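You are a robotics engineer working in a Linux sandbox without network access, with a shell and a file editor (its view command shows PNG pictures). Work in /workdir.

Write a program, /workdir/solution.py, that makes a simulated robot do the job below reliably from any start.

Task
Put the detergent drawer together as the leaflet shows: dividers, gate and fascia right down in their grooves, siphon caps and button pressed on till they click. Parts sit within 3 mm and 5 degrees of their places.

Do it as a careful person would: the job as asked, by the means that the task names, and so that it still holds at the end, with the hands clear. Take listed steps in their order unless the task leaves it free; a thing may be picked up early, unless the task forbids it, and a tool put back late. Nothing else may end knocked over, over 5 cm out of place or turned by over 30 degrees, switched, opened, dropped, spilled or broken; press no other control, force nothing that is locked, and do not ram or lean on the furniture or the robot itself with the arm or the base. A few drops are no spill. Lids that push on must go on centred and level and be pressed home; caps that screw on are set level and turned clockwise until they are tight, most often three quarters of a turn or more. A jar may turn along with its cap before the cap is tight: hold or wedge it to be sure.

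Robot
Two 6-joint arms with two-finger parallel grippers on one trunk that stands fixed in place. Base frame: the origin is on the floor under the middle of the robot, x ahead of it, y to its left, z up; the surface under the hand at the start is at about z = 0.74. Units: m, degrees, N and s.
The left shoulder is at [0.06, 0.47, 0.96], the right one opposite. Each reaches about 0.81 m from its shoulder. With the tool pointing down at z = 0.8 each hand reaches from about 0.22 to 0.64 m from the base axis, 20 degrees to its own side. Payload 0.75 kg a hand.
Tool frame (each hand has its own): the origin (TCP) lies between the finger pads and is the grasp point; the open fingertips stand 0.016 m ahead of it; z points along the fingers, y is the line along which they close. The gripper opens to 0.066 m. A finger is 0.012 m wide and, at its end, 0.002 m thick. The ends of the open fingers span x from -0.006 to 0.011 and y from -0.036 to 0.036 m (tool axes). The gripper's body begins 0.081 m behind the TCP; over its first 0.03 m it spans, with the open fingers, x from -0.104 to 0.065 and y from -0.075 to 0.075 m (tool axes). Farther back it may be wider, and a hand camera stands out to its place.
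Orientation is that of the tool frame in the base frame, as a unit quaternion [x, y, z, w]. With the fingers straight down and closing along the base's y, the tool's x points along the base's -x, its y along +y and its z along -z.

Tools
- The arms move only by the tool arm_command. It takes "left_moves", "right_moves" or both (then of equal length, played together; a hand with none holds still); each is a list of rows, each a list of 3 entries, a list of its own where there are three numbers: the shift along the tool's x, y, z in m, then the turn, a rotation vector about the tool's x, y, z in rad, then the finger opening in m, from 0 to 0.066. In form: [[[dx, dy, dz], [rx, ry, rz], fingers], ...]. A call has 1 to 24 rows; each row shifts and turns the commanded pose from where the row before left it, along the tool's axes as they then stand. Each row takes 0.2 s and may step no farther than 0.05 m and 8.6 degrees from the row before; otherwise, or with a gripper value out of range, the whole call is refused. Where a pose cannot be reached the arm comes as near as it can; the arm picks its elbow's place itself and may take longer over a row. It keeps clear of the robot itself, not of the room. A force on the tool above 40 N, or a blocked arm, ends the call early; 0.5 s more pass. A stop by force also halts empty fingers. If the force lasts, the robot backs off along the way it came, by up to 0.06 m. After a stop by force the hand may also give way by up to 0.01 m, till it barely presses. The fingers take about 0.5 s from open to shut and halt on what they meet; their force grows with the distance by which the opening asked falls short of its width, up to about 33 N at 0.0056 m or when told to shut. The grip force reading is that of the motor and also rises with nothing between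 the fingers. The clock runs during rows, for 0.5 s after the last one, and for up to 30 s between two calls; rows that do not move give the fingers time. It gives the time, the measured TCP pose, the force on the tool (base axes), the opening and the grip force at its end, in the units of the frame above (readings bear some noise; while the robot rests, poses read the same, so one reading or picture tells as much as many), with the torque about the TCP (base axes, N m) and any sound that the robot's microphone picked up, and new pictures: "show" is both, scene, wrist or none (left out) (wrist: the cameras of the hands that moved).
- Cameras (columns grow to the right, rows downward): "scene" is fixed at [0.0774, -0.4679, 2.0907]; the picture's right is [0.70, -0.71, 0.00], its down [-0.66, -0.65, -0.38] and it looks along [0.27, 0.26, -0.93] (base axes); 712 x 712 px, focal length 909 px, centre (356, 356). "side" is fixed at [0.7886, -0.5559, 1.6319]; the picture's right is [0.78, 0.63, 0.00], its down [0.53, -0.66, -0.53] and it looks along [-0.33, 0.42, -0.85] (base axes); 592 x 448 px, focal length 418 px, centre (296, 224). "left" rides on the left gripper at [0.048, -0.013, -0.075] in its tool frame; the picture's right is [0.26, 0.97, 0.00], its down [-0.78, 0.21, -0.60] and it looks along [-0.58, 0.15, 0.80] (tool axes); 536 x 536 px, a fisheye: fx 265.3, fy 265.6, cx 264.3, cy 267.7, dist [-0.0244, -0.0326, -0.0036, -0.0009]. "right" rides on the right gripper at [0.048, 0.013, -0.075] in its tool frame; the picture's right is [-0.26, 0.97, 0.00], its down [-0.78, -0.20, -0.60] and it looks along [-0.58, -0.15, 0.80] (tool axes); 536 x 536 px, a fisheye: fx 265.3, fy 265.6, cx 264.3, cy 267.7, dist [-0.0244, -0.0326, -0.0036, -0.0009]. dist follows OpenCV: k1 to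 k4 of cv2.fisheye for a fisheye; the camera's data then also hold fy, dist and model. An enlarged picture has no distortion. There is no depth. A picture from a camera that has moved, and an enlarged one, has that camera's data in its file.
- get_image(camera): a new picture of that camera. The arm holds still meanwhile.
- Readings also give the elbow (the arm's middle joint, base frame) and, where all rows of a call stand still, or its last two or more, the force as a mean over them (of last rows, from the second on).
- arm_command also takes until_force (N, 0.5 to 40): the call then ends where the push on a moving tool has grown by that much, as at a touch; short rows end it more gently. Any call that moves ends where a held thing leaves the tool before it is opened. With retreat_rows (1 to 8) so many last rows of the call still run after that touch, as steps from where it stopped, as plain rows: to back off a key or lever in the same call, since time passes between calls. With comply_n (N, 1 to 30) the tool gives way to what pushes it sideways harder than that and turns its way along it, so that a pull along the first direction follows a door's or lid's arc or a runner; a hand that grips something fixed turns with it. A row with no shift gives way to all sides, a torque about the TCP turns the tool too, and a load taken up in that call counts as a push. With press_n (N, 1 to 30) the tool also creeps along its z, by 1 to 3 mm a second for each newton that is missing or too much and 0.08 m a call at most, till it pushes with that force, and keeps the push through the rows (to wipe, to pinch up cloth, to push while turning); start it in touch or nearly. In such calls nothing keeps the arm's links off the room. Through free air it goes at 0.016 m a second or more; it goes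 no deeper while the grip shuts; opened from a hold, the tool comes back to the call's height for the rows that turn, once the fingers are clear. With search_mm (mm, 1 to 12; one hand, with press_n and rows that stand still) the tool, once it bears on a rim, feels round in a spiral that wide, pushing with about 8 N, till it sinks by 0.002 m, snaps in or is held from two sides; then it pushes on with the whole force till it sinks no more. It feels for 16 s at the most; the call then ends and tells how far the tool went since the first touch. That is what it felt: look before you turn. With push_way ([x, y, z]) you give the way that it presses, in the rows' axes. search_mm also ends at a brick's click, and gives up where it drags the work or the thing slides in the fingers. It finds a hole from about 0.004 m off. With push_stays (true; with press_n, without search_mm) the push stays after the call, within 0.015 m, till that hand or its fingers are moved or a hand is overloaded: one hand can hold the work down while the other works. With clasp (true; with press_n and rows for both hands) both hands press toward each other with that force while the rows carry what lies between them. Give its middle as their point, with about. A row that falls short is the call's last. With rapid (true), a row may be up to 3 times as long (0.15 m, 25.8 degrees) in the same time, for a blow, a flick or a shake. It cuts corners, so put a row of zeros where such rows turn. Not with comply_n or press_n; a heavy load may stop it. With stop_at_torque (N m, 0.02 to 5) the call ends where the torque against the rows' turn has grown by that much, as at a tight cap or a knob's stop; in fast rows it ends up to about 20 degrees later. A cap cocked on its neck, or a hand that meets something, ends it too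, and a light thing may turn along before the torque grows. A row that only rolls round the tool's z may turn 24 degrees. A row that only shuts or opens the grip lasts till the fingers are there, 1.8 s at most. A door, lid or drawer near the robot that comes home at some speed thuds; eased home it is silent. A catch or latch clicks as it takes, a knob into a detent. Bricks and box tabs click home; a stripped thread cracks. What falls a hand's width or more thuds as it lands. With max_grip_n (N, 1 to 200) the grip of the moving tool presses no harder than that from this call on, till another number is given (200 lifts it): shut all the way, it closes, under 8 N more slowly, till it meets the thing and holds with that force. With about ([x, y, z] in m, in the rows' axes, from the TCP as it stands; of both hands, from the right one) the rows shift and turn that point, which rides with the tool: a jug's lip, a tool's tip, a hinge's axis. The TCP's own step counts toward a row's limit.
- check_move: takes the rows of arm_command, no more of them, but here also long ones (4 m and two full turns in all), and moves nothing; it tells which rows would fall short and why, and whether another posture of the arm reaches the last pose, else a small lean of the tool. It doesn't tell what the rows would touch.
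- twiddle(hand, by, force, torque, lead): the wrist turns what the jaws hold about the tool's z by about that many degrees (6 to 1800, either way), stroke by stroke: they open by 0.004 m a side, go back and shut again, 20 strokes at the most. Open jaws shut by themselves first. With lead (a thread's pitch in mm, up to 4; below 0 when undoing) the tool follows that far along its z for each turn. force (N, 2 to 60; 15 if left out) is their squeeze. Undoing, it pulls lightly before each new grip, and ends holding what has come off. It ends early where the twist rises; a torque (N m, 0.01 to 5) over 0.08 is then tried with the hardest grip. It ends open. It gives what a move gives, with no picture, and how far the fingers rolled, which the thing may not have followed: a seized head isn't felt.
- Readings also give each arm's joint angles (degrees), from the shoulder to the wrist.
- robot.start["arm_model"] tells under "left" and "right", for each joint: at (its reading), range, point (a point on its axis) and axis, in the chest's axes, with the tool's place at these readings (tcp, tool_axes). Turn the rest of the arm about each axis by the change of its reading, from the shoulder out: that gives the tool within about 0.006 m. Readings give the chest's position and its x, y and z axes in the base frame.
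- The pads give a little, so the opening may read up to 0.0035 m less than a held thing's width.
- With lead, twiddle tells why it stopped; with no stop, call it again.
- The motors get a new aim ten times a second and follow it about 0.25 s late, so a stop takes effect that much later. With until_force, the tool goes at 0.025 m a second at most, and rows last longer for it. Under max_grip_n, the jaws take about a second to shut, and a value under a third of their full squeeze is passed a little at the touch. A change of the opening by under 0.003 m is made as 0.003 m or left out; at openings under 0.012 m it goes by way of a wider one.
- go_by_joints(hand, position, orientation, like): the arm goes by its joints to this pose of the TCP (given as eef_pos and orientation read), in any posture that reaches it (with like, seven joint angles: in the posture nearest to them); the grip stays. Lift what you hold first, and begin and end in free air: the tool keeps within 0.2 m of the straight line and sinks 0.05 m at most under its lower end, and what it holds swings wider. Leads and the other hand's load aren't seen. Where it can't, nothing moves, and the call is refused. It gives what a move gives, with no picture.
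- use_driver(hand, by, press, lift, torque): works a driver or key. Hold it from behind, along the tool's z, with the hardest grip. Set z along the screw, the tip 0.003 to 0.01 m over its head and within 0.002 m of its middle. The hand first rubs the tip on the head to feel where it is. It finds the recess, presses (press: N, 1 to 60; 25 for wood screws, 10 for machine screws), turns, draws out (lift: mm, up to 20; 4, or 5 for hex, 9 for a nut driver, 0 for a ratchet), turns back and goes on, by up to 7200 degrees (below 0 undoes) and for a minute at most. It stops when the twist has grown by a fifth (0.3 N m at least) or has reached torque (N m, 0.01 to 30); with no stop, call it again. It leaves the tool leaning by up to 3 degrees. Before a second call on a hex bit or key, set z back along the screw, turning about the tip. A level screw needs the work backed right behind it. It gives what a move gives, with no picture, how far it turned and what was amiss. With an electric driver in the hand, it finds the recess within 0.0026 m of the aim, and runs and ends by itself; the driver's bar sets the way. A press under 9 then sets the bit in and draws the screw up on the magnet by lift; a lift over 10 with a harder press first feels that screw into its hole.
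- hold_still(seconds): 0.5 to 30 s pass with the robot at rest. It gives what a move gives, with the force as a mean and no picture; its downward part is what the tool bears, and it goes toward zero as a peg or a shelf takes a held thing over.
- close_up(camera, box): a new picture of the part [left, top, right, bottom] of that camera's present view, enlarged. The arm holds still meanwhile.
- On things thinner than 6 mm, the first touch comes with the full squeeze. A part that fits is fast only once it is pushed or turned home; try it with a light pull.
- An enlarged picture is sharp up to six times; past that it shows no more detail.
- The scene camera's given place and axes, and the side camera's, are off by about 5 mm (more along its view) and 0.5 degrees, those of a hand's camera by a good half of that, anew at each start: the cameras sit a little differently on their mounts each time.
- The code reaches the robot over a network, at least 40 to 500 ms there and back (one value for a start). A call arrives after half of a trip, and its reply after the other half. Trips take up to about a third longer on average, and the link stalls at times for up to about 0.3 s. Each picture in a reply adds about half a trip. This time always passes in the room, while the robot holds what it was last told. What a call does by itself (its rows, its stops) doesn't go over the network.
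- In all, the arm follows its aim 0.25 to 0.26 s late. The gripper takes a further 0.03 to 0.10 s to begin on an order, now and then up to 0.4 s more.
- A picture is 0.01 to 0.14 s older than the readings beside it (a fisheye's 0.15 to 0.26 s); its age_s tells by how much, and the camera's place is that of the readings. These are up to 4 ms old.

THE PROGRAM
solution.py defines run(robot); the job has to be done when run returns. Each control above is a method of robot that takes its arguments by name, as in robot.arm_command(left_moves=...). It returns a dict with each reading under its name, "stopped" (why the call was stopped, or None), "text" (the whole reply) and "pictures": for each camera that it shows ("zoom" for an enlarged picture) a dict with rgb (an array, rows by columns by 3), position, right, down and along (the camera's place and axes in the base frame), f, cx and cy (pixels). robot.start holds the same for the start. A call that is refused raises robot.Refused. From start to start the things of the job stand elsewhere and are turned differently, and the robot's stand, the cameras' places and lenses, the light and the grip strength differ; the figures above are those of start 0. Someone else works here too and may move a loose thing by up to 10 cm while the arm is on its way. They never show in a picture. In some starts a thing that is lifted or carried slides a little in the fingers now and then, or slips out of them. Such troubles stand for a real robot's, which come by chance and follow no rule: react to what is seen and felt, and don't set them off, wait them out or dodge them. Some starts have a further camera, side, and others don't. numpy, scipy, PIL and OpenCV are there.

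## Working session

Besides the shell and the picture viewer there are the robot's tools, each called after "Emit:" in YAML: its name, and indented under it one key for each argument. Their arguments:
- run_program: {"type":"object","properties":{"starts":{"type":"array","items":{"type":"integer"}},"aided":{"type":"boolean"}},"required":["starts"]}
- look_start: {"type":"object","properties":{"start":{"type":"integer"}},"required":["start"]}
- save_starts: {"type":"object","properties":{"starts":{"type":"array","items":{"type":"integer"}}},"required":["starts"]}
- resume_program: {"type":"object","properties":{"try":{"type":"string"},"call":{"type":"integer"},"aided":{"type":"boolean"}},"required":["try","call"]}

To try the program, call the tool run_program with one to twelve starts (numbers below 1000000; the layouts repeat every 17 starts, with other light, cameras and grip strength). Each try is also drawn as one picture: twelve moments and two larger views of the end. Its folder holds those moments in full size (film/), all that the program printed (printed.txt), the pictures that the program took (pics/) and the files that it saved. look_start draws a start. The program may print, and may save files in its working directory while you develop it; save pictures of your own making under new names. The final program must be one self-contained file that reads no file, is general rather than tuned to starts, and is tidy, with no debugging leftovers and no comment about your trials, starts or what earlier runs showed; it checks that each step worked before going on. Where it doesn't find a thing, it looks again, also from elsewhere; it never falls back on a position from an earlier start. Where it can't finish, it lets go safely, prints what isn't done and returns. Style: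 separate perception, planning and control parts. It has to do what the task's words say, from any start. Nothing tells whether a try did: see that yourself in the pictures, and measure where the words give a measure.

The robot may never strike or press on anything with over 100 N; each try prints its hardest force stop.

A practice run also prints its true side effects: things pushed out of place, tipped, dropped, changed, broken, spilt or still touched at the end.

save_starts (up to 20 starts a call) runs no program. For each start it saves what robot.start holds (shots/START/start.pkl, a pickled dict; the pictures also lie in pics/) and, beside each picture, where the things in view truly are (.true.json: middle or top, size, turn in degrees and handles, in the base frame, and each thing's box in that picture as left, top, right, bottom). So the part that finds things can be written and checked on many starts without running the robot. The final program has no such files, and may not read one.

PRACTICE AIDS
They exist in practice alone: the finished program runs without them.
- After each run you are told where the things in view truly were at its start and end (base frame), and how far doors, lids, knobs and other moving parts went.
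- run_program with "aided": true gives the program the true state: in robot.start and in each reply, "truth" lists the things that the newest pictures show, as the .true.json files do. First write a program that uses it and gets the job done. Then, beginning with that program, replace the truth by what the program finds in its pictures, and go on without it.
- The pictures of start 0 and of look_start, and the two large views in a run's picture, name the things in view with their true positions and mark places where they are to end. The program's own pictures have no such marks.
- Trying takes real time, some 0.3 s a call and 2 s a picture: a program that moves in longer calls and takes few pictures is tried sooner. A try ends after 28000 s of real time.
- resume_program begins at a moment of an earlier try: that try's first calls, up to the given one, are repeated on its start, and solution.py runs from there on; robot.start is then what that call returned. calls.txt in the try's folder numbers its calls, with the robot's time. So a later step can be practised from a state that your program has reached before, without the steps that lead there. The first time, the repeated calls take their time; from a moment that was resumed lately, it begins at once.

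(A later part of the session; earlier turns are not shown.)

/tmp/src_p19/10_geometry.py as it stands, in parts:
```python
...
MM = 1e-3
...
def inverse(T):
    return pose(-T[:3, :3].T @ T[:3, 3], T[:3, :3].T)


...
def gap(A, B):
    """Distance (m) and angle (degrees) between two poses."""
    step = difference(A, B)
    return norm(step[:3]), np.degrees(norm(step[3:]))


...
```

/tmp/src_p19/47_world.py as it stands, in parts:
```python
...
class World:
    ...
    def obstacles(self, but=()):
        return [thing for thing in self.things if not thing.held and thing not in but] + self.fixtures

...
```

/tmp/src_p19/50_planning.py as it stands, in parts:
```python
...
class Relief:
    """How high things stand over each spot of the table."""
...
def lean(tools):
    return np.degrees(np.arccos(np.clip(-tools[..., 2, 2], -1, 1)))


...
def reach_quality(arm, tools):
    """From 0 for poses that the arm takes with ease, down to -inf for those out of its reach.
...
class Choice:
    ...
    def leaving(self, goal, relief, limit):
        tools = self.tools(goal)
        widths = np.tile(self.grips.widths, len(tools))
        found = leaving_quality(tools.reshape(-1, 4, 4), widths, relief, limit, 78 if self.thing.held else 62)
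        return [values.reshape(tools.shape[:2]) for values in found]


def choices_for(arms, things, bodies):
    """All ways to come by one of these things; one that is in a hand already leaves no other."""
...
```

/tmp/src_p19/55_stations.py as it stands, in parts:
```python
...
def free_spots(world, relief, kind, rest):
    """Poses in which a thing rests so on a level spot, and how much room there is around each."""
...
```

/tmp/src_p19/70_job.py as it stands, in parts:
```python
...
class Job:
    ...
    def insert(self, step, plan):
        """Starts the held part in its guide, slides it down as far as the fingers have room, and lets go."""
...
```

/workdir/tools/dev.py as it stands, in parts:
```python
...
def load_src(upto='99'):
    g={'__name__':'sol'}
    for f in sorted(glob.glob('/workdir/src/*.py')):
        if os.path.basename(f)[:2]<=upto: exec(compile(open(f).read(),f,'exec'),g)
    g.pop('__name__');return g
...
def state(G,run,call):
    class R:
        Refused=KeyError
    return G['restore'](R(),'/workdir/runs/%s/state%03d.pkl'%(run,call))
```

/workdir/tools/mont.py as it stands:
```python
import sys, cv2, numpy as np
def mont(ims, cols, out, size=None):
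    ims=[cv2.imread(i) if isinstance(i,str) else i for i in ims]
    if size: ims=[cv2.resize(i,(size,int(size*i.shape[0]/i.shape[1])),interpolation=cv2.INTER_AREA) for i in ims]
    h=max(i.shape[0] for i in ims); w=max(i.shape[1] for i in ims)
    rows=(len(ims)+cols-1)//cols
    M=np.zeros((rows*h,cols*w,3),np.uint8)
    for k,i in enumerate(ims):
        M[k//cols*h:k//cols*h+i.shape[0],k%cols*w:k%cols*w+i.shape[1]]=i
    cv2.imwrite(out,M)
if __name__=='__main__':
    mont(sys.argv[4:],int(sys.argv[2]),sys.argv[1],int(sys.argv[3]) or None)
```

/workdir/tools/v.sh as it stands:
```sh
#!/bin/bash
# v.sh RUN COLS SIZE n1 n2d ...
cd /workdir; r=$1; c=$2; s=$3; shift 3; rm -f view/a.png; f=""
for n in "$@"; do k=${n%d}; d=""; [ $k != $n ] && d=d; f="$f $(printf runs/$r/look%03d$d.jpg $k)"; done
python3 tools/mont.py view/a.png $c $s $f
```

```bash
cd /workdir && cat src/50_planning.py src/60_arm.py
```

```text
# ======================================================================================
# Planning
# ======================================================================================

class Relief:
    """How high things stand over each spot of the table."""

    LOW, SHAPE = np.array([-0.1, -0.9]), (1100, 1700)

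    def __init__(self, bodies):
        self.bodies, self.height = bodies, np.full(self.SHAPE, TABLE, np.float32)
        for body in bodies:
            for solid in body.solids:
                self._add(solid, body.frame.world())
        self._grown = {}

    def _add(self, solid, T):
        corners = (apply(T, solid.corners)[:, :2] - self.LOW) / MM
        low = np.clip(np.floor(corners.min(0)), 0, self.SHAPE).astype(int)
        high = np.clip(np.ceil(corners.max(0)) + 1, 0, self.SHAPE).astype(int)
        spots = np.moveaxis(np.mgrid[low[0]:high[0], low[1]:high[1]], 0, -1) * MM + self.LOW
        normals = solid.normals @ T[:3, :3].T
        room = solid.offsets + normals @ T[:3, 3] - spots @ normals[:, :2].T
        slope = np.where(np.abs(normals[:, 2]) < 1e-6, 1e-6, normals[:, 2])
        top, bottom = (room / slope)[..., slope > 0].min(-1), (room / slope)[..., slope < 0].max(-1)
        patch = self.height[low[0]:high[0], low[1]:high[1]]
        patch[:] = np.where(top >= bottom, np.maximum(patch, top), patch)

    def under(self, points, margin):
        """The greatest height within so many millimetres of each point."""
        if margin not in self._grown:
            disc = cv2.getStructuringElement(cv2.MORPH_ELLIPSE, (2 * margin + 1,) * 2)
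            self._grown[margin] = cv2.dilate(self.height, disc)
        cells = np.clip(np.rint((points[..., :2] - self.LOW) / MM).astype(int), 0, np.array(self.SHAPE) - 1)
        return self._grown[margin][cells[..., 0], cells[..., 1]]

    def overlap(self, poses, points, margin):
        """For each pose, how far these points of it must rise to be clear."""
        placed = points @ np.swapaxes(poses[:, :3, :3], 1, 2) + poses[:, None, :3, 3]
        return (self.under(placed, margin) - placed[..., 2]).max(1)

    def rise(self, tools, openings, margin):
        """For each tool pose, how far the gripper must rise to be clear, by a margin in millimetres."""
        gaps = np.broadcast_to(openings, len(tools))[:, None, None] / 2 * FINGER_SIDES[:, None] * Y
        return np.maximum(self.overlap(tools, FINGER_POINTS + gaps, margin), self.hand_rise(tools, margin))

    def hand_rise(self, tools, margin):
        """The same for the gripper's body alone, which is less surely placed than its fingers."""
        return self.overlap(tools, HAND_POINTS, 7 + min(3 * margin, 13)) + (1 + min(2 * margin, 15)) * MM


MARGINS = (1, 2, 4)
LEAST_SLACK = 4.5
ROOM_TO_LEAVE = 0.010


def lean(tools):
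    return np.degrees(np.arccos(np.clip(-tools[..., 2, 2], -1, 1)))


def trunk_clearance(arm, tools):
    """How far the hand stays from the bar in front of the trunk and from its arm's own foot."""
    x, y, z = np.moveaxis(tools[:, :3, :3] @ HAND_CORNERS.T + tools[:, :3, 3:], 1, 0)
    radius = np.hypot(x - arm.kinematics.shoulder[0], y - arm.kinematics.shoulder[1])
    return np.minimum(np.maximum(x - 0.185, z - 0.85), np.maximum(radius - 0.11, z - 0.95)).min(1)


def reach_quality(arm, tools):
    """From 0 for poses that the arm takes with ease, down to -inf for those out of its reach.

    Poses at which something has gone wrong before count as harder.
    """
    poses = tools.reshape(-1, 4, 4)
    quality = np.full(len(poses), -np.inf)
    slack = arm.kinematics.slack(arm.calibration.rough_joints_for(poses))
    rows = np.flatnonzero(slack > LEAST_SLACK)
    poses = poses[rows]
    clearance = trunk_clearance(arm, poses)
    poses[:, 2, 3] += 0.05
    slack = np.minimum(slack[rows], arm.kinematics.slack(arm.calibration.rough_joints_for(poses)))
    strain = 3 * ((1 - ramp(slack, 8, 22)) ** 2 + 1 - ramp(slack, LEAST_SLACK, 8) + (1 - ramp(clearance, 0, 0.03)) ** 2)
    for snag in arm.snags:
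        alike = (poses[:, :3, :3] * snag[:3, :3]).sum((1, 2)) > 1 + 2 * np.cos(np.radians(12))
        strain += 1.5 * (alike & (norm(poses[:, :3, 3] - snag[:3, 3], axis=1) < 0.05))
    quality[rows] = np.where((slack > LEAST_SLACK) & (clearance > 0), -strain, -np.inf)
    return quality.reshape(tools.shape[:-2]) - (lean(tools) / 50) ** 2


def level_enough(tools, most=62):
    return (lean(tools) < most) & (np.abs(tools[..., 2, 1]) < 0.62)


def taking_quality(tools, grips, around, with_it):
    """How freely the gripper gets to these grips; around is the relief without the thing."""
    quality = np.full(len(tools), -np.inf)
    rows = np.flatnonzero(level_enough(tools))
    for margin in MARGINS:
        if len(rows):
            wide = grips.widths[rows] + grips.rooms[rows]
            rise = np.maximum(with_it.rise(tools[rows], wide, margin), around.rise(tools[rows], grips.widths[rows], margin))
            rows = rows[rise < 0.0007]
            quality[rows] = -2.0 / margin
    return quality - grips.penalties - 4 * np.abs(tools[:, 2, 1])


def leaving_quality(tools, widths, around, limit, most_lean=62):
    """How freely the gripper can let go at these poses or at most limit above them, and how far above."""
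    quality, height = np.full(len(tools), -np.inf), np.zeros(len(tools))
    rows = np.flatnonzero(level_enough(tools, most_lean))
    for margin in MARGINS:
        if len(rows):
            rise = np.max([around.rise(tools[rows], widths[rows] + room, margin) for room in (0, ROOM_TO_LEAVE)], 0)
            rows, rise = rows[rise < limit], np.maximum(rise[rise < limit], 0)
            value = -2.0 / margin - 1.5 * rise / limit
            better = value > quality[rows]
            quality[rows[better]], height[rows[better]] = value[better], rise[better]
    return quality, height


def sight_quality(arm, name, grips):
    """How well the hand's camera sees the foot of a thing held so.

    The fascia hides its channels from the front, and the button its stem from above.
    """
    kind = KINDS[name]
    foot = kind.corners[kind.corners[:, 2] < kind.corners[:, 2].min() + 0.007]
    points = (foot - grips.poses[:, None, :3, 3]) @ grips.poses[:, :3, :3]
    eye, axis = arm.camera.nominal[:3, 3], arm.camera.nominal[:3, 2]
    rays = unit(points - eye)
    ahead = np.cross(rays, FINGERTIP + 0.005 * X - eye)[..., 1] < 0
    angle = np.where(ahead, np.degrees(np.arccos(rays @ axis)), 90).min(1)
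    seen_from = placed(grips.poses, eye[None])[:, 0]
    hidden = {"fascia": 6 * (seen_from[:, 0] < -0.006), "button": 1.5 * ramp(unit(seen_from)[:, 2], 0.8, 0.92)}
    return np.where(grips.seats, -4 * ramp(angle, 35, 60) - hidden.get(name, 0), -np.inf)


class Choice:
    """The grips with which an arm can take a thing, or the one with which it holds it."""

    def __init__(self, arm, thing, grips, quality):
        self.arm, self.thing, self.grips, self.quality = arm, thing, grips, quality

    def tools(self, goal):
        """The tool's poses for each of the thing's turns at the goal (rows) and each grip."""
        return (goal @ self.thing.kind.twins)[:, None] @ self.grips.poses

    def leaving(self, goal, relief, limit):
        tools = self.tools(goal)
        widths = np.tile(self.grips.widths, len(tools))
        found = leaving_quality(tools.reshape(-1, 4, 4), widths, relief, limit, 78 if self.thing.held else 62)
        return [values.reshape(tools.shape[:2]) for values in found]


def choices_for(arms, things, bodies):
    """All ways to come by one of these things; one that is in a hand already leaves no other."""
    for arm in arms:
        if arm.holds in things:
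            grip = gather([(inverse(arm.holds.frame.T), arm.width + 0.001, 0.0, 0.0, arm.holds.may_seat)])
            return [Choice(arm, arm.holds, grip, np.zeros(1))]
    found, with_it = [], Relief(bodies)
    for thing in things:
        grips = GRIPS[thing.name]
        tools = thing.pose() @ grips.poses
        free = taking_quality(tools, grips, Relief([body for body in bodies if body is not thing]), with_it)
        for arm in arms:
            quality = (free + reach_quality(arm, tools)).reshape(thing.kind.turns, -1)
            usable = np.flatnonzero(quality.max(0) > -np.inf)
            rows = quality.argmax(0)[usable] * quality.shape[1] + usable
            if len(rows) and (not arm.holds or arm.holds.name == thing.name):
                found.append(Choice(arm, thing, grips[rows], quality.ravel()[rows]))
    return found


class Plan:
    """Which arm takes a thing with which grip, and where the thing is to go."""

    def __init__(self, quality, choice, index, goal):
        self.quality, self.arm, self.thing, self.goal = quality, choice.arm, choice.thing, goal
        self.grip, self.width, self.room, _, self.seats = choice.grips[index].columns


def plan_move(choices, goal, relief, limit, by_sight=True):
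    """The best way to bring one of the things to a pose, or to let it go at most limit above; or None."""
    best = None
    for choice in choices:
        quality = choice.quality + choice.leaving(goal, relief, limit)[0] + reach_quality(choice.arm, choice.tools(goal))
        if by_sight:
            quality += sight_quality(choice.arm, choice.thing.name, choice.grips)
        twin, index = np.unravel_index(quality.argmax(), quality.shape)
        if quality.max() > (best.quality if best else -np.inf):
            best = Plan(quality.max(), choice, index, goal @ choice.thing.kind.twins[twin])
    return best


def pressing_tools(arm, tops, yaws):
    """Poses that put the shut fingertips on these points, leaning away from the shoulder, and their quality."""
    outward = unit((tops - arm.kinematics.shoulder) * (1, 1, 0))
    tilts = np.radians([0, 6, 12, 18, 25, 35])
    leans = Rotation.from_rotvec((np.cross(outward, Z)[:, None] * tilts[:, None]).reshape(-1, 3)).as_matrix()
    turns = (leans[:, None] @ np.array([rot(Z, yaw) @ DOWN for yaw in yaws])).reshape(len(tops), -1, 3, 3)
    tools = np.tile(np.eye(4), turns.shape[:2] + (1, 1))
    tools[..., :3, :3], tools[..., :3, 3] = turns, tops[:, None] - turns @ FINGERTIP
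    return tools, reach_quality(arm, tools) - (lean(tools) / 12) ** 2


def plan_press(arms, thing, relief):
    """The arm and the tool's pose that best press on a thing's top; on a plate the fingertips lie across it."""
    best, top = (-np.inf, None, None), apply(thing.pose(), thing.kind.top)
    across = thing.pose()[:3, 1] * (thing.name not in ("cap", "button"))
    for arm in arms:
        tools, quality = (a[0] for a in pressing_tools(arm, top[None] + 0.003 * Z, ALL_ROUND))
        quality -= 300 * np.maximum(relief.rise(tools, 0, 3), 0) + np.abs(tools[:, 2, 1])
        quality -= 0.1 * np.abs(arm.kinematics.solve(tools) - arm.q).sum(1)
        quality += 2 * np.abs(tools[:, :3, 0] @ across)
        if quality.max() > best[0]:
            best = quality.max(), arm, tools[quality.argmax()]
    if not best[1]:
        raise Trouble("the %s is out of reach" % thing.name)
    return best[1:]


def plan_way(arm, goal, relief):
    """Joint postures that take the tool, and what it holds, up, across and down to a pose."""
    def postures(a, b):
        count = int(np.abs((b - a) / np.radians([6, 5, 6, 7, 7, 7.5])).max()) + 1
        return [a + (b - a) * (k + 1) / count for k in range(count)]

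    def upright(a, b):
        count = int(abs(b[2, 3] - a[2, 3]) / 0.02) + 1
        return [arm.calibration.joints_for(between(a, b, (k + 1) / count)) for k in range(count)]

    start, best = arm.tool(), (-np.inf, None)
    lowest = min(start[2, 3], goal[2, 3])
    for height in np.arange(lowest, max(TABLE + 0.3, lowest + 0.01), 0.02):
        first, last = (shifted(T, Z * max(height - T[2, 3], 0)) for T in (start, goal))
        across = postures(arm.calibration.joints_for(first), arm.calibration.joints_for(last))
        tools = np.array([first] + [arm.calibration.true_pose(q) for q in across])
        tools = np.array([between(a, b, share) for a, b in zip(tools, tools[1:]) for share in (0, 0.5)] + [last])
        rise = relief.rise(tools, arm.opening, 14)
        if arm.holds:
            rise = np.maximum(rise, relief.overlap(tools @ arm.holds.frame.T, arm.holds.kind.skin, 14))
        way = upright(start, first) * int(height > start[2, 3]) + across + upright(last, goal) * int(height > goal[2, 3])
        best = max(best, (-rise.max() - 10 * (not arm.can_follow(way)), way), key=lambda offer: offer[0])
        if best[0] > 0.025:
            break
    return best[1]
# ======================================================================================
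# Control: one arm
# ======================================================================================

class Arm:
    """Moves one tool to true poses, through its calibration and against its joints' friction."""

    def __init__(self, robot, side):
        self.robot, self.side = robot, side
        start, model = robot.start, robot.start["arm_model"][side]
        self.kinematics = Kinematics(model, np.array(start["chest position"]))
        reading = pose(start[side + "_eef_pos"], Rotation.from_matrix(np.transpose(model["tool_axes"])).as_matrix())
        self.q = self.kinematics.solve(reading)
        self.calibration = Calibration(self.kinematics, self.q)
        self.frame = Frame(reading)
        self.camera = HandCamera(robot, side, self.frame, reading)
        self.command, self.anchored, self.reply = reading, False, start
        self.opening = self.width = min(start[side + "_width"], WIDEST)
        self.holds, self.held_width, self.heard_click, self.trim = None, 0.0, False, np.zeros(6)
        inward = rot(Z, -92 if side == "left" else 92)
        self.rest = pose(self.kinematics.shoulder + inward @ (0.25, 0, 0.11), inward @ DOWN)
        self.bound_for, self.snags = self.rest, []

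    def tool(self):
        return self.frame.T

    def force(self):
        return np.array(self.reply.get(self.side + "_mean force", self.reply[self.side + "_wrist_force"]))

    def take_reading(self, reading):
        self.q = self.kinematics.solve(reading)
        self.calibration.move_to(self.q)
        self.frame.T = self.calibration.true_pose(self.q)

    def reading_for(self, T):
        return self.kinematics.forward(self.calibration.joints_for(T))

    def _read(self, reply):
        self.reply, self.width = reply, reply[self.side + "_width"]
        self.heard_click |= any(line.startswith("heard") and ("snap" in line or "click" in line)
                                for line in reply["text"].splitlines())
        if "heard" in reply["text"]: note("SOUND", [l for l in reply["text"].splitlines() if "heard" in l])  #DEV
        R = Rotation.from_quat(reply[self.side + "_orientation"]).as_matrix()
        self.take_reading(pose(reply[self.side + "_eef_pos"], R))

    def _call(self, rows, **options):
        """Plays rows, and raises Trouble unless they ran to their end."""
        self._read(self.robot.arm_command(**{self.side + "_moves": rows}, **options))
        if self.reply["stopped"] or "out of reach" in self.reply["text"]:
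            note("STOPPED", self.side, self.reply["stopped"], self.force(), [l for l in self.reply["text"].splitlines() if "reach" in l])  #DEV
            self.command, self.anchored = self.kinematics.forward(self.q), False
            raise Trouble("the %s arm was stopped: %s" % (self.side, self.reply["stopped"] or "out of reach"))

    def has(self, width):
        """Whether the shut fingers hold something about that wide."""
        return max(0.0007, width - 0.0045) < self.width < width + 0.003

    def send(self, commands, **options):
        """Takes the commanded pose through these poses, one a row as far as their steps allow."""
        rows, ends = [], [self.command]
        for goal in commands:
            start = ends[-1]
            distance, angle = gap(start, goal)
            count = int(max(distance / 0.048, angle / 8.3)) + 1
            for k in range(count):
                end = between(start, goal, (k + 1) / count)
                step = np.round(difference(ends[-1], end), 4)
                rows.append([step[:3].tolist(), step[3:].tolist(), self.opening])
                ends.append(nudged(ends[-1], step))
        for first in range(0, len(rows), 24):
            self.command = ends[min(first + 24, len(rows))]
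            self._call(rows[first:first + 24], **options)

    def grip(self, opening):
        self.opening = float(np.clip(opening, 0, WIDEST))
        self.send([self.command] * 2)

    def softness(self, q):
        """For each joint: how far it sags from its command, and how far friction makes it trail."""
        T, points, _ = self.kinematics.links(q)
        lever = norm((0.6 * points[3] + 0.4 * T[:3, 3] - points[0])[:2])
        return (np.radians([0, 2.5 * lever - 0.2, 0.5, 0, 0.05, 0]),
                np.radians([0.12, 1.3 * lever + 0.08, 0.4, 0.15, 0.15, 0.05]))

    def anchor(self):
        """Gives the arm its present pose as an absolute command, from which rows can be counted."""
        T = self.kinematics.forward(self.q - self.softness(self.q)[0])
        self._read(self.robot.go_by_joints(hand=self.side, position=T[:3, 3].tolist(),
                                           orientation=Rotation.from_matrix(T[:3, :3]).as_quat().tolist(),
                                           like=self.reply[self.side + "_joint angles"]))
        self.command, self.anchored = T, True

    def can_follow(self, path):
        return self.kinematics.slack(np.array(path), 9).min() >= min(1.5, self.kinematics.slack(self.q, 9) - 1)

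    def follow(self, path, ease=True):
        """Goes through joint postures, one a row, and then eases the strain on the joints."""
        path = np.array(path)
        if not self.can_follow(path):
            raise Trouble("the %s arm cannot go that way" % self.side)
        ways = np.clip(np.diff(np.vstack([self.q, path]), axis=0) * len(path) / np.radians(0.06), -1, 1)
        strained = [(self.q, 0.7 * ways[0]), *zip(path, ways)]
        if ease:
            strained += [strained[-1]] * 2 + [(path[-1], 0)]
        commands = []
        for q, way in strained:
            sag, drag = self.softness(q)
            commands.append(self.kinematics.forward(q - sag + way * drag))
        self.send(commands)

    def line(self, goal, speed=0.06, ease=True):
        """Takes the tool along a straight line, at about this speed."""
        start = self.tool()
        distance, angle = gap(start, goal)
        count = int(max(distance, np.radians(angle) * 0.25) / (0.2 * speed)) + 1
        path = [self.calibration.joints_for(between(start, goal, (k + 1) / count)) for k in range(count)]
        self.follow(path, ease)

    def aim(self, goal, way, point, gain, back=0.012):
        """Backs off, comes onto the goal along a way, and trims the next try by the miss of a point of the tool."""
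        target = turned(shifted(goal, self.trim[:3]), exp_rot(self.trim[3:]), apply(goal, point) + self.trim[:3])
        distances = np.r_[back, np.linspace(back, 0, int(back / 0.003) + 1)]
        self.follow([self.calibration.joints_for(shifted(target, -d * way)) for d in distances], ease=False)
        miss = np.r_[apply(goal, point) - apply(self.tool(), point), log_rot(goal[:3, :3] @ self.tool()[:3, :3].T)]
        note("  aim", miss / MM_DEG, self.force())  #DEV
        self.trim = np.clip(self.trim + gain * miss, -6 * MM_DEG * (1, 1, 1, 0.3, 0.3, 0.3), 6 * MM_DEG * (1, 1, 1, 0.3, 0.3, 0.3))
        return miss[:3]

    def advance(self, shift, speed=0.01, **options):
        """Goes on by a shift, leaving the strain in the joints as it is."""
        shift = self.reading_for(shifted(self.tool(), shift))[:3, 3] - self.reading_for(self.tool())[:3, 3]
        count = int(norm(shift) / (0.2 * speed)) + 1
        self.send([shifted(self.command, shift * (k + 1) / count) for k in range(count)], **options)

    def press(self, force, seconds):
        """Pushes straight down with this force."""
        way = self.reading_for(shifted(self.tool(), -0.01 * Z))[:3, 3] - self.reading_for(self.tool())[:3, 3]
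        self.anchored = False
        self.send([self.command] * int(seconds / 0.2), press_n=force,
                  push_way=unit(way @ self.command[:3, :3]).tolist())
```

```bash
cd /workdir && cat tools/dev.py | head -80; cat exp/dry.py; cat src/05_dev.py; cat tools/rs.sh; sed -n '/201 431s. TROUBLE/,$p' runs/039_start101/notes.txt | grep -v find | cut -c1-200 | head -30
```

```text
import glob, json, os, sys, pickle
import numpy as np, cv2
np.set_printoptions(precision=3,suppress=True,linewidth=170)
def load_src(upto='99'):
    g={'__name__':'sol'}
    for f in sorted(glob.glob('/workdir/src/*.py')):
        if os.path.basename(f)[:2]<=upto: exec(compile(open(f).read(),f,'exec'),g)
    g.pop('__name__');return g
def pic(path):
    d=json.load(open(path[:-4]+'.json'));d['rgb']=cv2.imread(path)[:,:,::-1].copy();d['path']=path
    return d
def campose(p):
    T=np.eye(4);R=np.c_[p['right'],p['down'],p['along']];u,_,v=np.linalg.svd(R);T[:3,:3]=u@v;T[:3,3]=p['position'];return T
def draw(view,groups,scale=1,crop=None):
    im=cv2.resize(view.rgb[:,:,::-1],None,fx=scale,fy=scale,interpolation=cv2.INTER_CUBIC)
    for g in groups:
        if g.view is not view: continue
        T=g.body.frame.world();px=view.project(g.points@T[:3,:3].T+T[:3,3]);s=g.support(1.2*g.pitch)
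        for p,q in zip(px,s):
            c=(0,200,0) if q>0.4 else (0,0,255)
            cv2.circle(im,tuple(int(v) for v in ((p+0.5)*scale-0.5)*16),int(16*max(1,scale*0.6)),c,-1,cv2.LINE_AA,4)
    return im
def readlog(run):
    out=[];f=open(run+'/log.pkl','rb')
    while True:
        try: out.append(pickle.load(f))
        except EOFError: return out
sys.path.insert(0,'/workdir/tools')
from mont import mont
def looks(run,detail=False):
    """yield (n, record, picture) for each stored look"""
    L=readlog(run);files=sorted(glob.glob(run+'/pics/*_zoom.png'),key=lambda f:int(os.path.basename(f).split('_')[0]))
    off=len(open(run+'/calls.txt').readlines())-(len(L)-1);zooms=[i+off for i,e in enumerate(L) if e[0]=='close_up'];files=files[-len(zooms):]
    for f in sorted(glob.glob(run+'/look*.pkl')):
        d=pickle.load(open(f,'rb'));two=os.path.exists(f[:-4]+'d.jpg')
        if d['call'] in zooms and len(files)==len(zooms) and (two or not detail): yield int(f[-7:-4]),d,files[zooms.index(d['call'])-(two and not detail)]
class Replay:
    """fake robot that hands out the stored pictures of a run from a call on"""
    Refused=KeyError
    def __init__(s,run,call):
        s.L=readlog(run);s.i=call;s.start=s.L[0][2]
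        zf=sorted(glob.glob(run+'/pics/*_zoom.png'),key=lambda f:int(os.path.basename(f).split('_')[0]))
        sf=sorted(glob.glob(run+'/pics/*_scene.png'),key=lambda f:int(os.path.basename(f).split('_')[0]))
        zi=[i for i,e in enumerate(s.L) if e[0]=='close_up'];si=[i for i,e in enumerate(s.L) if e[0]=='get_image']
        s.files=dict(zip(zi[::-1],zf[::-1]));s.files.update(zip(si[::-1],sf[::-1]));s.surveys=si
    def nxt(s,name,key):
        s.i+=1
        while s.L[s.i][0]!=name: s.i+=1
        r=dict(s.L[s.i][2]);p=dict(r['pictures'][key]);p['rgb']=cv2.imread(s.files[s.i])[:,:,::-1].copy();r['pictures']={key:p};return r
    def get_image(s,camera): return s.nxt('get_image',camera)
    def close_up(s,camera,box): return s.nxt('close_up','zoom')
def state(G,run,call):
    class R:
        Refused=KeyError
    return G['restore'](R(),'/workdir/runs/%s/state%03d.pkl'%(run,call))
"""dry run of the planner with perfect execution: dry.py RUN[:call[:seed]] ..."""
import sys,time;sys.path.insert(0,'tools')
from dev import *
G=load_src();globals().update(G)
def shuffle(J,rng):
    w=J.world;c=w.loose()+[w.drawer]
    for t in rng.choice(c,min(3,len(c)),replace=False):
        rel=Relief(w.obstacles(but=w.with_parts(t)))
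        for _ in range(200):
            T=shifted(turned(t.pose(),rot(Z,rng.uniform(-25,25)),t.middle()),np.r_[rng.uniform(-.07,.07,2),0])
            P=apply(T,footprint(t.kind.corners)) if t.name=='drawer' else apply(T,t.kind.skin);g=ground(w.boards,P)
            if t.name=='drawer': g[:]=TABLE
            if (rel.under(P,4)<g+.002).all() and g.min()==g.max() and P[:,0].min()>w.edge[0]+.02 and P[:,0].max()<.68 and P[:,1].min()>-.58:
                t.frame.T=T if t.name=='drawer' else come_to_rest(t.kind,T,w.boards);break
for a in sys.argv[1:]:
    run,call,seed=(a.split(':')+['19',''][len(a.split(':'))-1:])
    call=int(call) if call!='19' else min(int(f[-7:-4]) for f in glob.glob('runs/%s/state*.pkl'%run))
    J,ex=state(G,run,call);w=J.world;out=[];t0=time.time()
    for t in w.things:
        if not hasattr(t,'grip'): t.grip=None
    for arm in J.arms: arm.snags=[]
    if seed: shuffle(J,np.random.default_rng(int(seed)))
    for step in J.steps:
        if step.done: continue
        done=[];s=step.name[:2]+':'
        try:
            while len(done)<10:
                what,plan=plan_next(w,J.arms,J.steps,step,done);done.append(what);t=plan.thing
                if what=='slide': t.frame.T=plan.goal;s+='S'
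                elif what!='seat': t.attach(None,plan.goal);t.square_up();t.grip=plan.arm.holds=None;s+='D' if t.name==step.name else 'C(%s)'%t.name[:2]
                else: t.attach(w.drawer.frame,inverse(w.drawer.pose())@plan.goal);t.seated=step.done=True;t.grip=plan.arm.holds=None;s+='%.0f'%-plan.quality;break
            else: raise Trouble('LOOP')
        except Trouble as e: out.append(s+' FAIL '+str(e));break
        out.append(s)
    print(a,' '.join(out),round(time.time()-t0),flush=True)
import pickle as _pickle, time as _time  #DEV
np.set_printoptions(precision=2, suppress=True, linewidth=200)  #DEV
_dev = dict(n=0, calls=0, f=None, on=False, t=0)  #DEV
def note(*words):  #DEV
    if _dev['on']:  #DEV
        _dev['f'] = _dev['f'] or open('notes.txt', 'w')  #DEV
        print('[%d %ds]' % (_dev['calls'], _dev['t']), *words, file=_dev['f'], flush=True)  #DEV
def show(views, outcome, arm, seen):  #DEV
    if not _dev['on']: return  #DEV
    _dev['n'] += 1  #DEV
    for view, tag in zip(views, ('', 'd', 'e')):  #DEV
        k = 1.5 if view.size[0] < 800 else 1  #DEV
        im = cv2.resize(np.clip(view.rgb[:, :, ::-1], 0, 255).astype(np.uint8), None, fx=k, fy=k, interpolation=cv2.INTER_CUBIC)  #DEV
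        for g in outcome.groups:  #DEV
            for p, q in zip(view.project(apply(g.body.frame.world(), g.points)), g.support(1.2 * g.pitch)) if g.view is view else ():  #DEV
                cv2.circle(im, tuple(int(v) for v in ((p + 0.5) * k - 0.5) * 16), 18, (0, 200, 0) if q > 0.4 else (0, 0, 255), -1, cv2.LINE_AA, 4)  #DEV
        cv2.putText(im, '%d c%d' % (_dev['n'], _dev['calls']), (5, 25), 0, 0.9, (255, 0, 255), 2)  #DEV
        cv2.imwrite('look%03d%s.jpg' % (_dev['n'], tag), im)  #DEV
    _pickle.dump(dict(call=_dev['calls'], things=[(t.name, t.pose(), t.held, t.seated) for t in seen], camera=view.frame.world(), tool=arm and arm.tool(), width=arm and arm.width, f=view.f, centre=view.centre), open('look%03d.pkl' % _dev['n'], 'wb'))  #DEV
    note('look', _dev['n'], arm and difference(arm.frame.expected, arm.frame.T) / MM_DEG, ' '.join('%s:%.2f' % (t.name[:5], t.score) for t in seen if outcome.amount(t) > 8))  #DEV
class Log:  #DEV
    def __init__(s, robot):  #DEV
        s.r = robot; s.start = robot.start; s.Refused = robot.Refused; s.f = open('log.pkl', 'wb'); _dev['on'] = True  #DEV
        s.dump('start', {}, robot.start)  #DEV
    def dump(s, name, kw, r):  #DEV
        d = dict(r); d['pictures'] = {k: {a: b for a, b in v.items() if a != 'rgb'} for k, v in r.get('pictures', {}).items()}  #DEV
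        _pickle.dump((name, kw, d, _time.time()), s.f); s.f.flush(); _dev['t'] = r.get('time', _dev['t'])  #DEV
    def __getattr__(s, name):  #DEV
        def f(**kw):  #DEV
            r = getattr(s.r, name)(**kw); _dev['calls'] += 1; s.dump(name, kw, r)  #DEV
            return r  #DEV
        return f  #DEV
def checkpoint(job, label='', **extra):  #DEV
    if not _dev['on']: return  #DEV
    class P(_pickle.Pickler):  #DEV
        def persistent_id(s, o):  #DEV
            if isinstance(o, Log): return ('robot', 0)  #DEV
            if isinstance(o, type) and globals().get(o.__name__) is o and o.__module__ == Log.__module__: return ('class', o.__name__)  #DEV
            if isinstance(o, Kind): return ('kind', [k for k, v in KINDS.items() if v is o][0])  #DEV
            if isinstance(o, list):  #DEV
                for k, v in KINDS.items():  #DEV
                    if v.solids is o: return ('solids', k)  #DEV
    with open('state%03d.pkl' % _dev['calls'], 'wb') as f: P(f, 2).dump((job, extra, _dev['calls'], _dev['n']))  #DEV
    note('checkpoint', label)  #DEV
def restore(robot, path):  #DEV
    class U(_pickle.Unpickler):  #DEV
        def persistent_load(s, p):  #DEV
            return robot if p[0] == 'robot' else globals()[p[1]] if p[0] == 'class' else KINDS[p[1]] if p[0] == 'kind' else KINDS[p[1]].solids  #DEV
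    job, extra, _dev['calls'], _dev['n'] = U(open(path, 'rb')).load()  #DEV
    return job, extra  #DEV
#!/bin/bash
# rs.sh RUN CALL : build a solution that resumes from a checkpoint
cat > /workdir/exp/r.py <<F
def run(robot):
    robot=Log(robot);J,ex=restore(robot,'/workdir/runs/$1/state$(printf %03d $2).pkl')
    for a,b in zip(J.steps,leaflet_steps()):
        for k,v in vars(b).items():
            if k not in vars(a) or k=='approaches': setattr(a,k,v)
    ${3:-pass}
    J.carry_on()
F
/workdir/tools/mk.sh exp/r.py
[201 431s] TROUBLE the short divider is not the right way round in the fingers
[201 431s] checkpoint trouble
[211 444s] survey [('drawer', np.float64(0.75)), ('long divider', np.float64(0.43)), ('siphon board', np.float64(0.73)), ('divider board', np.float64(0.65)), ('short divider', np.float64(0.52)), ('lea
[211 444s] next short divider None -inf best -inf
[211 444s] TROUBLE there is no way to get the short divider to its place
[211 444s] checkpoint trouble
[220 444s] survey [('drawer', np.float64(0.77)), ('long divider', np.float64(0.43)), ('siphon board', np.float64(0.72)), ('divider board', np.float64(0.64)), ('short divider', np.float64(0.52)), ('lea
[220 444s] next short divider None -inf best -inf
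[220 444s] TROUBLE there is no way to get the short divider to its place
[220 444s] checkpoint trouble
[229 444s] survey [('drawer', np.float64(0.78)), ('long divider', np.float64(0.43)), ('siphon board', np.float64(0.72)), ('divider board', np.float64(0.64)), ('short divider', np.float64(0.52)), ('lea
[229 444s] next short divider None -inf best -inf
[229 444s] TROUBLE there is no way to get the short divider to its place
[229 444s] checkpoint trouble
[236 444s] survey [('drawer', np.float64(0.75)), ('long divider', np.float64(0.43)), ('siphon board', np.float64(0.73)), ('divider board', np.float64(0.65)), ('short divider', np.float64(0.52)), ('lea
[236 444s] next short divider None -inf best -inf
[236 444s] TROUBLE there is no way to get the short divider to its place
[236 444s] checkpoint trouble
[243 444s] survey [('drawer', np.float64(0.75)), ('long divider', np.float64(0.43)), ('siphon board', np.float64(0.73)), ('divider board', np.float64(0.65)), ('short divider', np.float64(0.52)), ('lea
[243 444s] next short divider None -inf best -inf
[243 444s] TROUBLE there is no way to get the short divider to its place
[243 444s] checkpoint trouble
[250 444s] survey [('drawer', np.float64(0.75)), ('long divider', np.float64(0.43)), ('siphon board', np.float64(0.73)), ('divider board', np.float64(0.65)), ('short divider', np.float64(0.52)), ('lea
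[250 444s] TROUBLE there is no room to lay down the short divider
[250 444s] checkpoint trouble
[257 444s] survey [('drawer', np.float64(0.75)), ('long divider', np.float64(0.43)), ('siphon board', np.float64(0.73)), ('divider board', np.float64(0.65)), ('short divider', np.float64(0.52)), ('lea
[257 444s] TROUBLE there is no room to lay down the short divider
[257 444s] checkpoint trouble
[266 444s] survey [('drawer', np.float64(0.78)), ('long divider', np.float64(0.43)), ('siphon board', np.float64(0.72)), ('divider board', np.float64(0.64)), ('short divider', np.float64(0.52)), ('lea
[266 444s] TROUBLE there is no room to lay down the short divider
```

```bash
cd /workdir && cat > /tmp/t.py <<'EOF'
import sys,time;sys.path.insert(0,'tools')
from dev import *
G=load_src();globals().update(G)
J,ex=state(G,'039_start101',211);w=J.world;arm=J.arms[0];t=arm.holds
print(t.frame.T, inverse(t.frame.T)[:3,3]/MM, gap(t.frame.T,t.as_gripped), arm.width)
print('as gripped',t.as_gripped)
ch=choices_for([arm],[t],[])
relief=Relief(w.obstacles())
for rest in t.kind.rests:
    g,q=free_spots(w,relief,t.kind,rest)
    print(len(g))
    tools=ch[0].tools(g[0]);print(lean(tools),tools[...,2,1],ch[0].leaving(g[0],relief,.02), reach_quality(arm,tools))
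EOF
python3 /tmp/t.py; rm -f view/a.png; tools/v.sh 039_start101 3 520 62 63 64 65 66 67
```

```text
[[-0.35 -0.01  0.94 -0.02]
 [-0.01  1.    0.    0.  ]
 [-0.94 -0.01 -0.35  0.02]
 [ 0.    0.    0.    1.  ]] [13.02 -0.27 30.17] (np.float64(0.02531134555168694), np.float64(54.53324860104108)) 0.0019
as gripped [[-0.97  0.    0.26 -0.01]
 [ 0.    1.    0.   -0.  ]
 [-0.26  0.   -0.97  0.04]
 [ 0.    0.    0.    1.  ]]
1200
[[69.46]
 [69.46]] [[0.]
 [0.]] [array([[-inf],
       [-inf]]), array([[0.],
       [0.]])] [[-inf]
 [-inf]]
1200
[[89.64]
 [90.36]] [[ 1.]
 [-1.]] [array([[-inf],
       [-inf]]), array([[0.],
       [0.]])] [[-inf]
 [-inf]]
```

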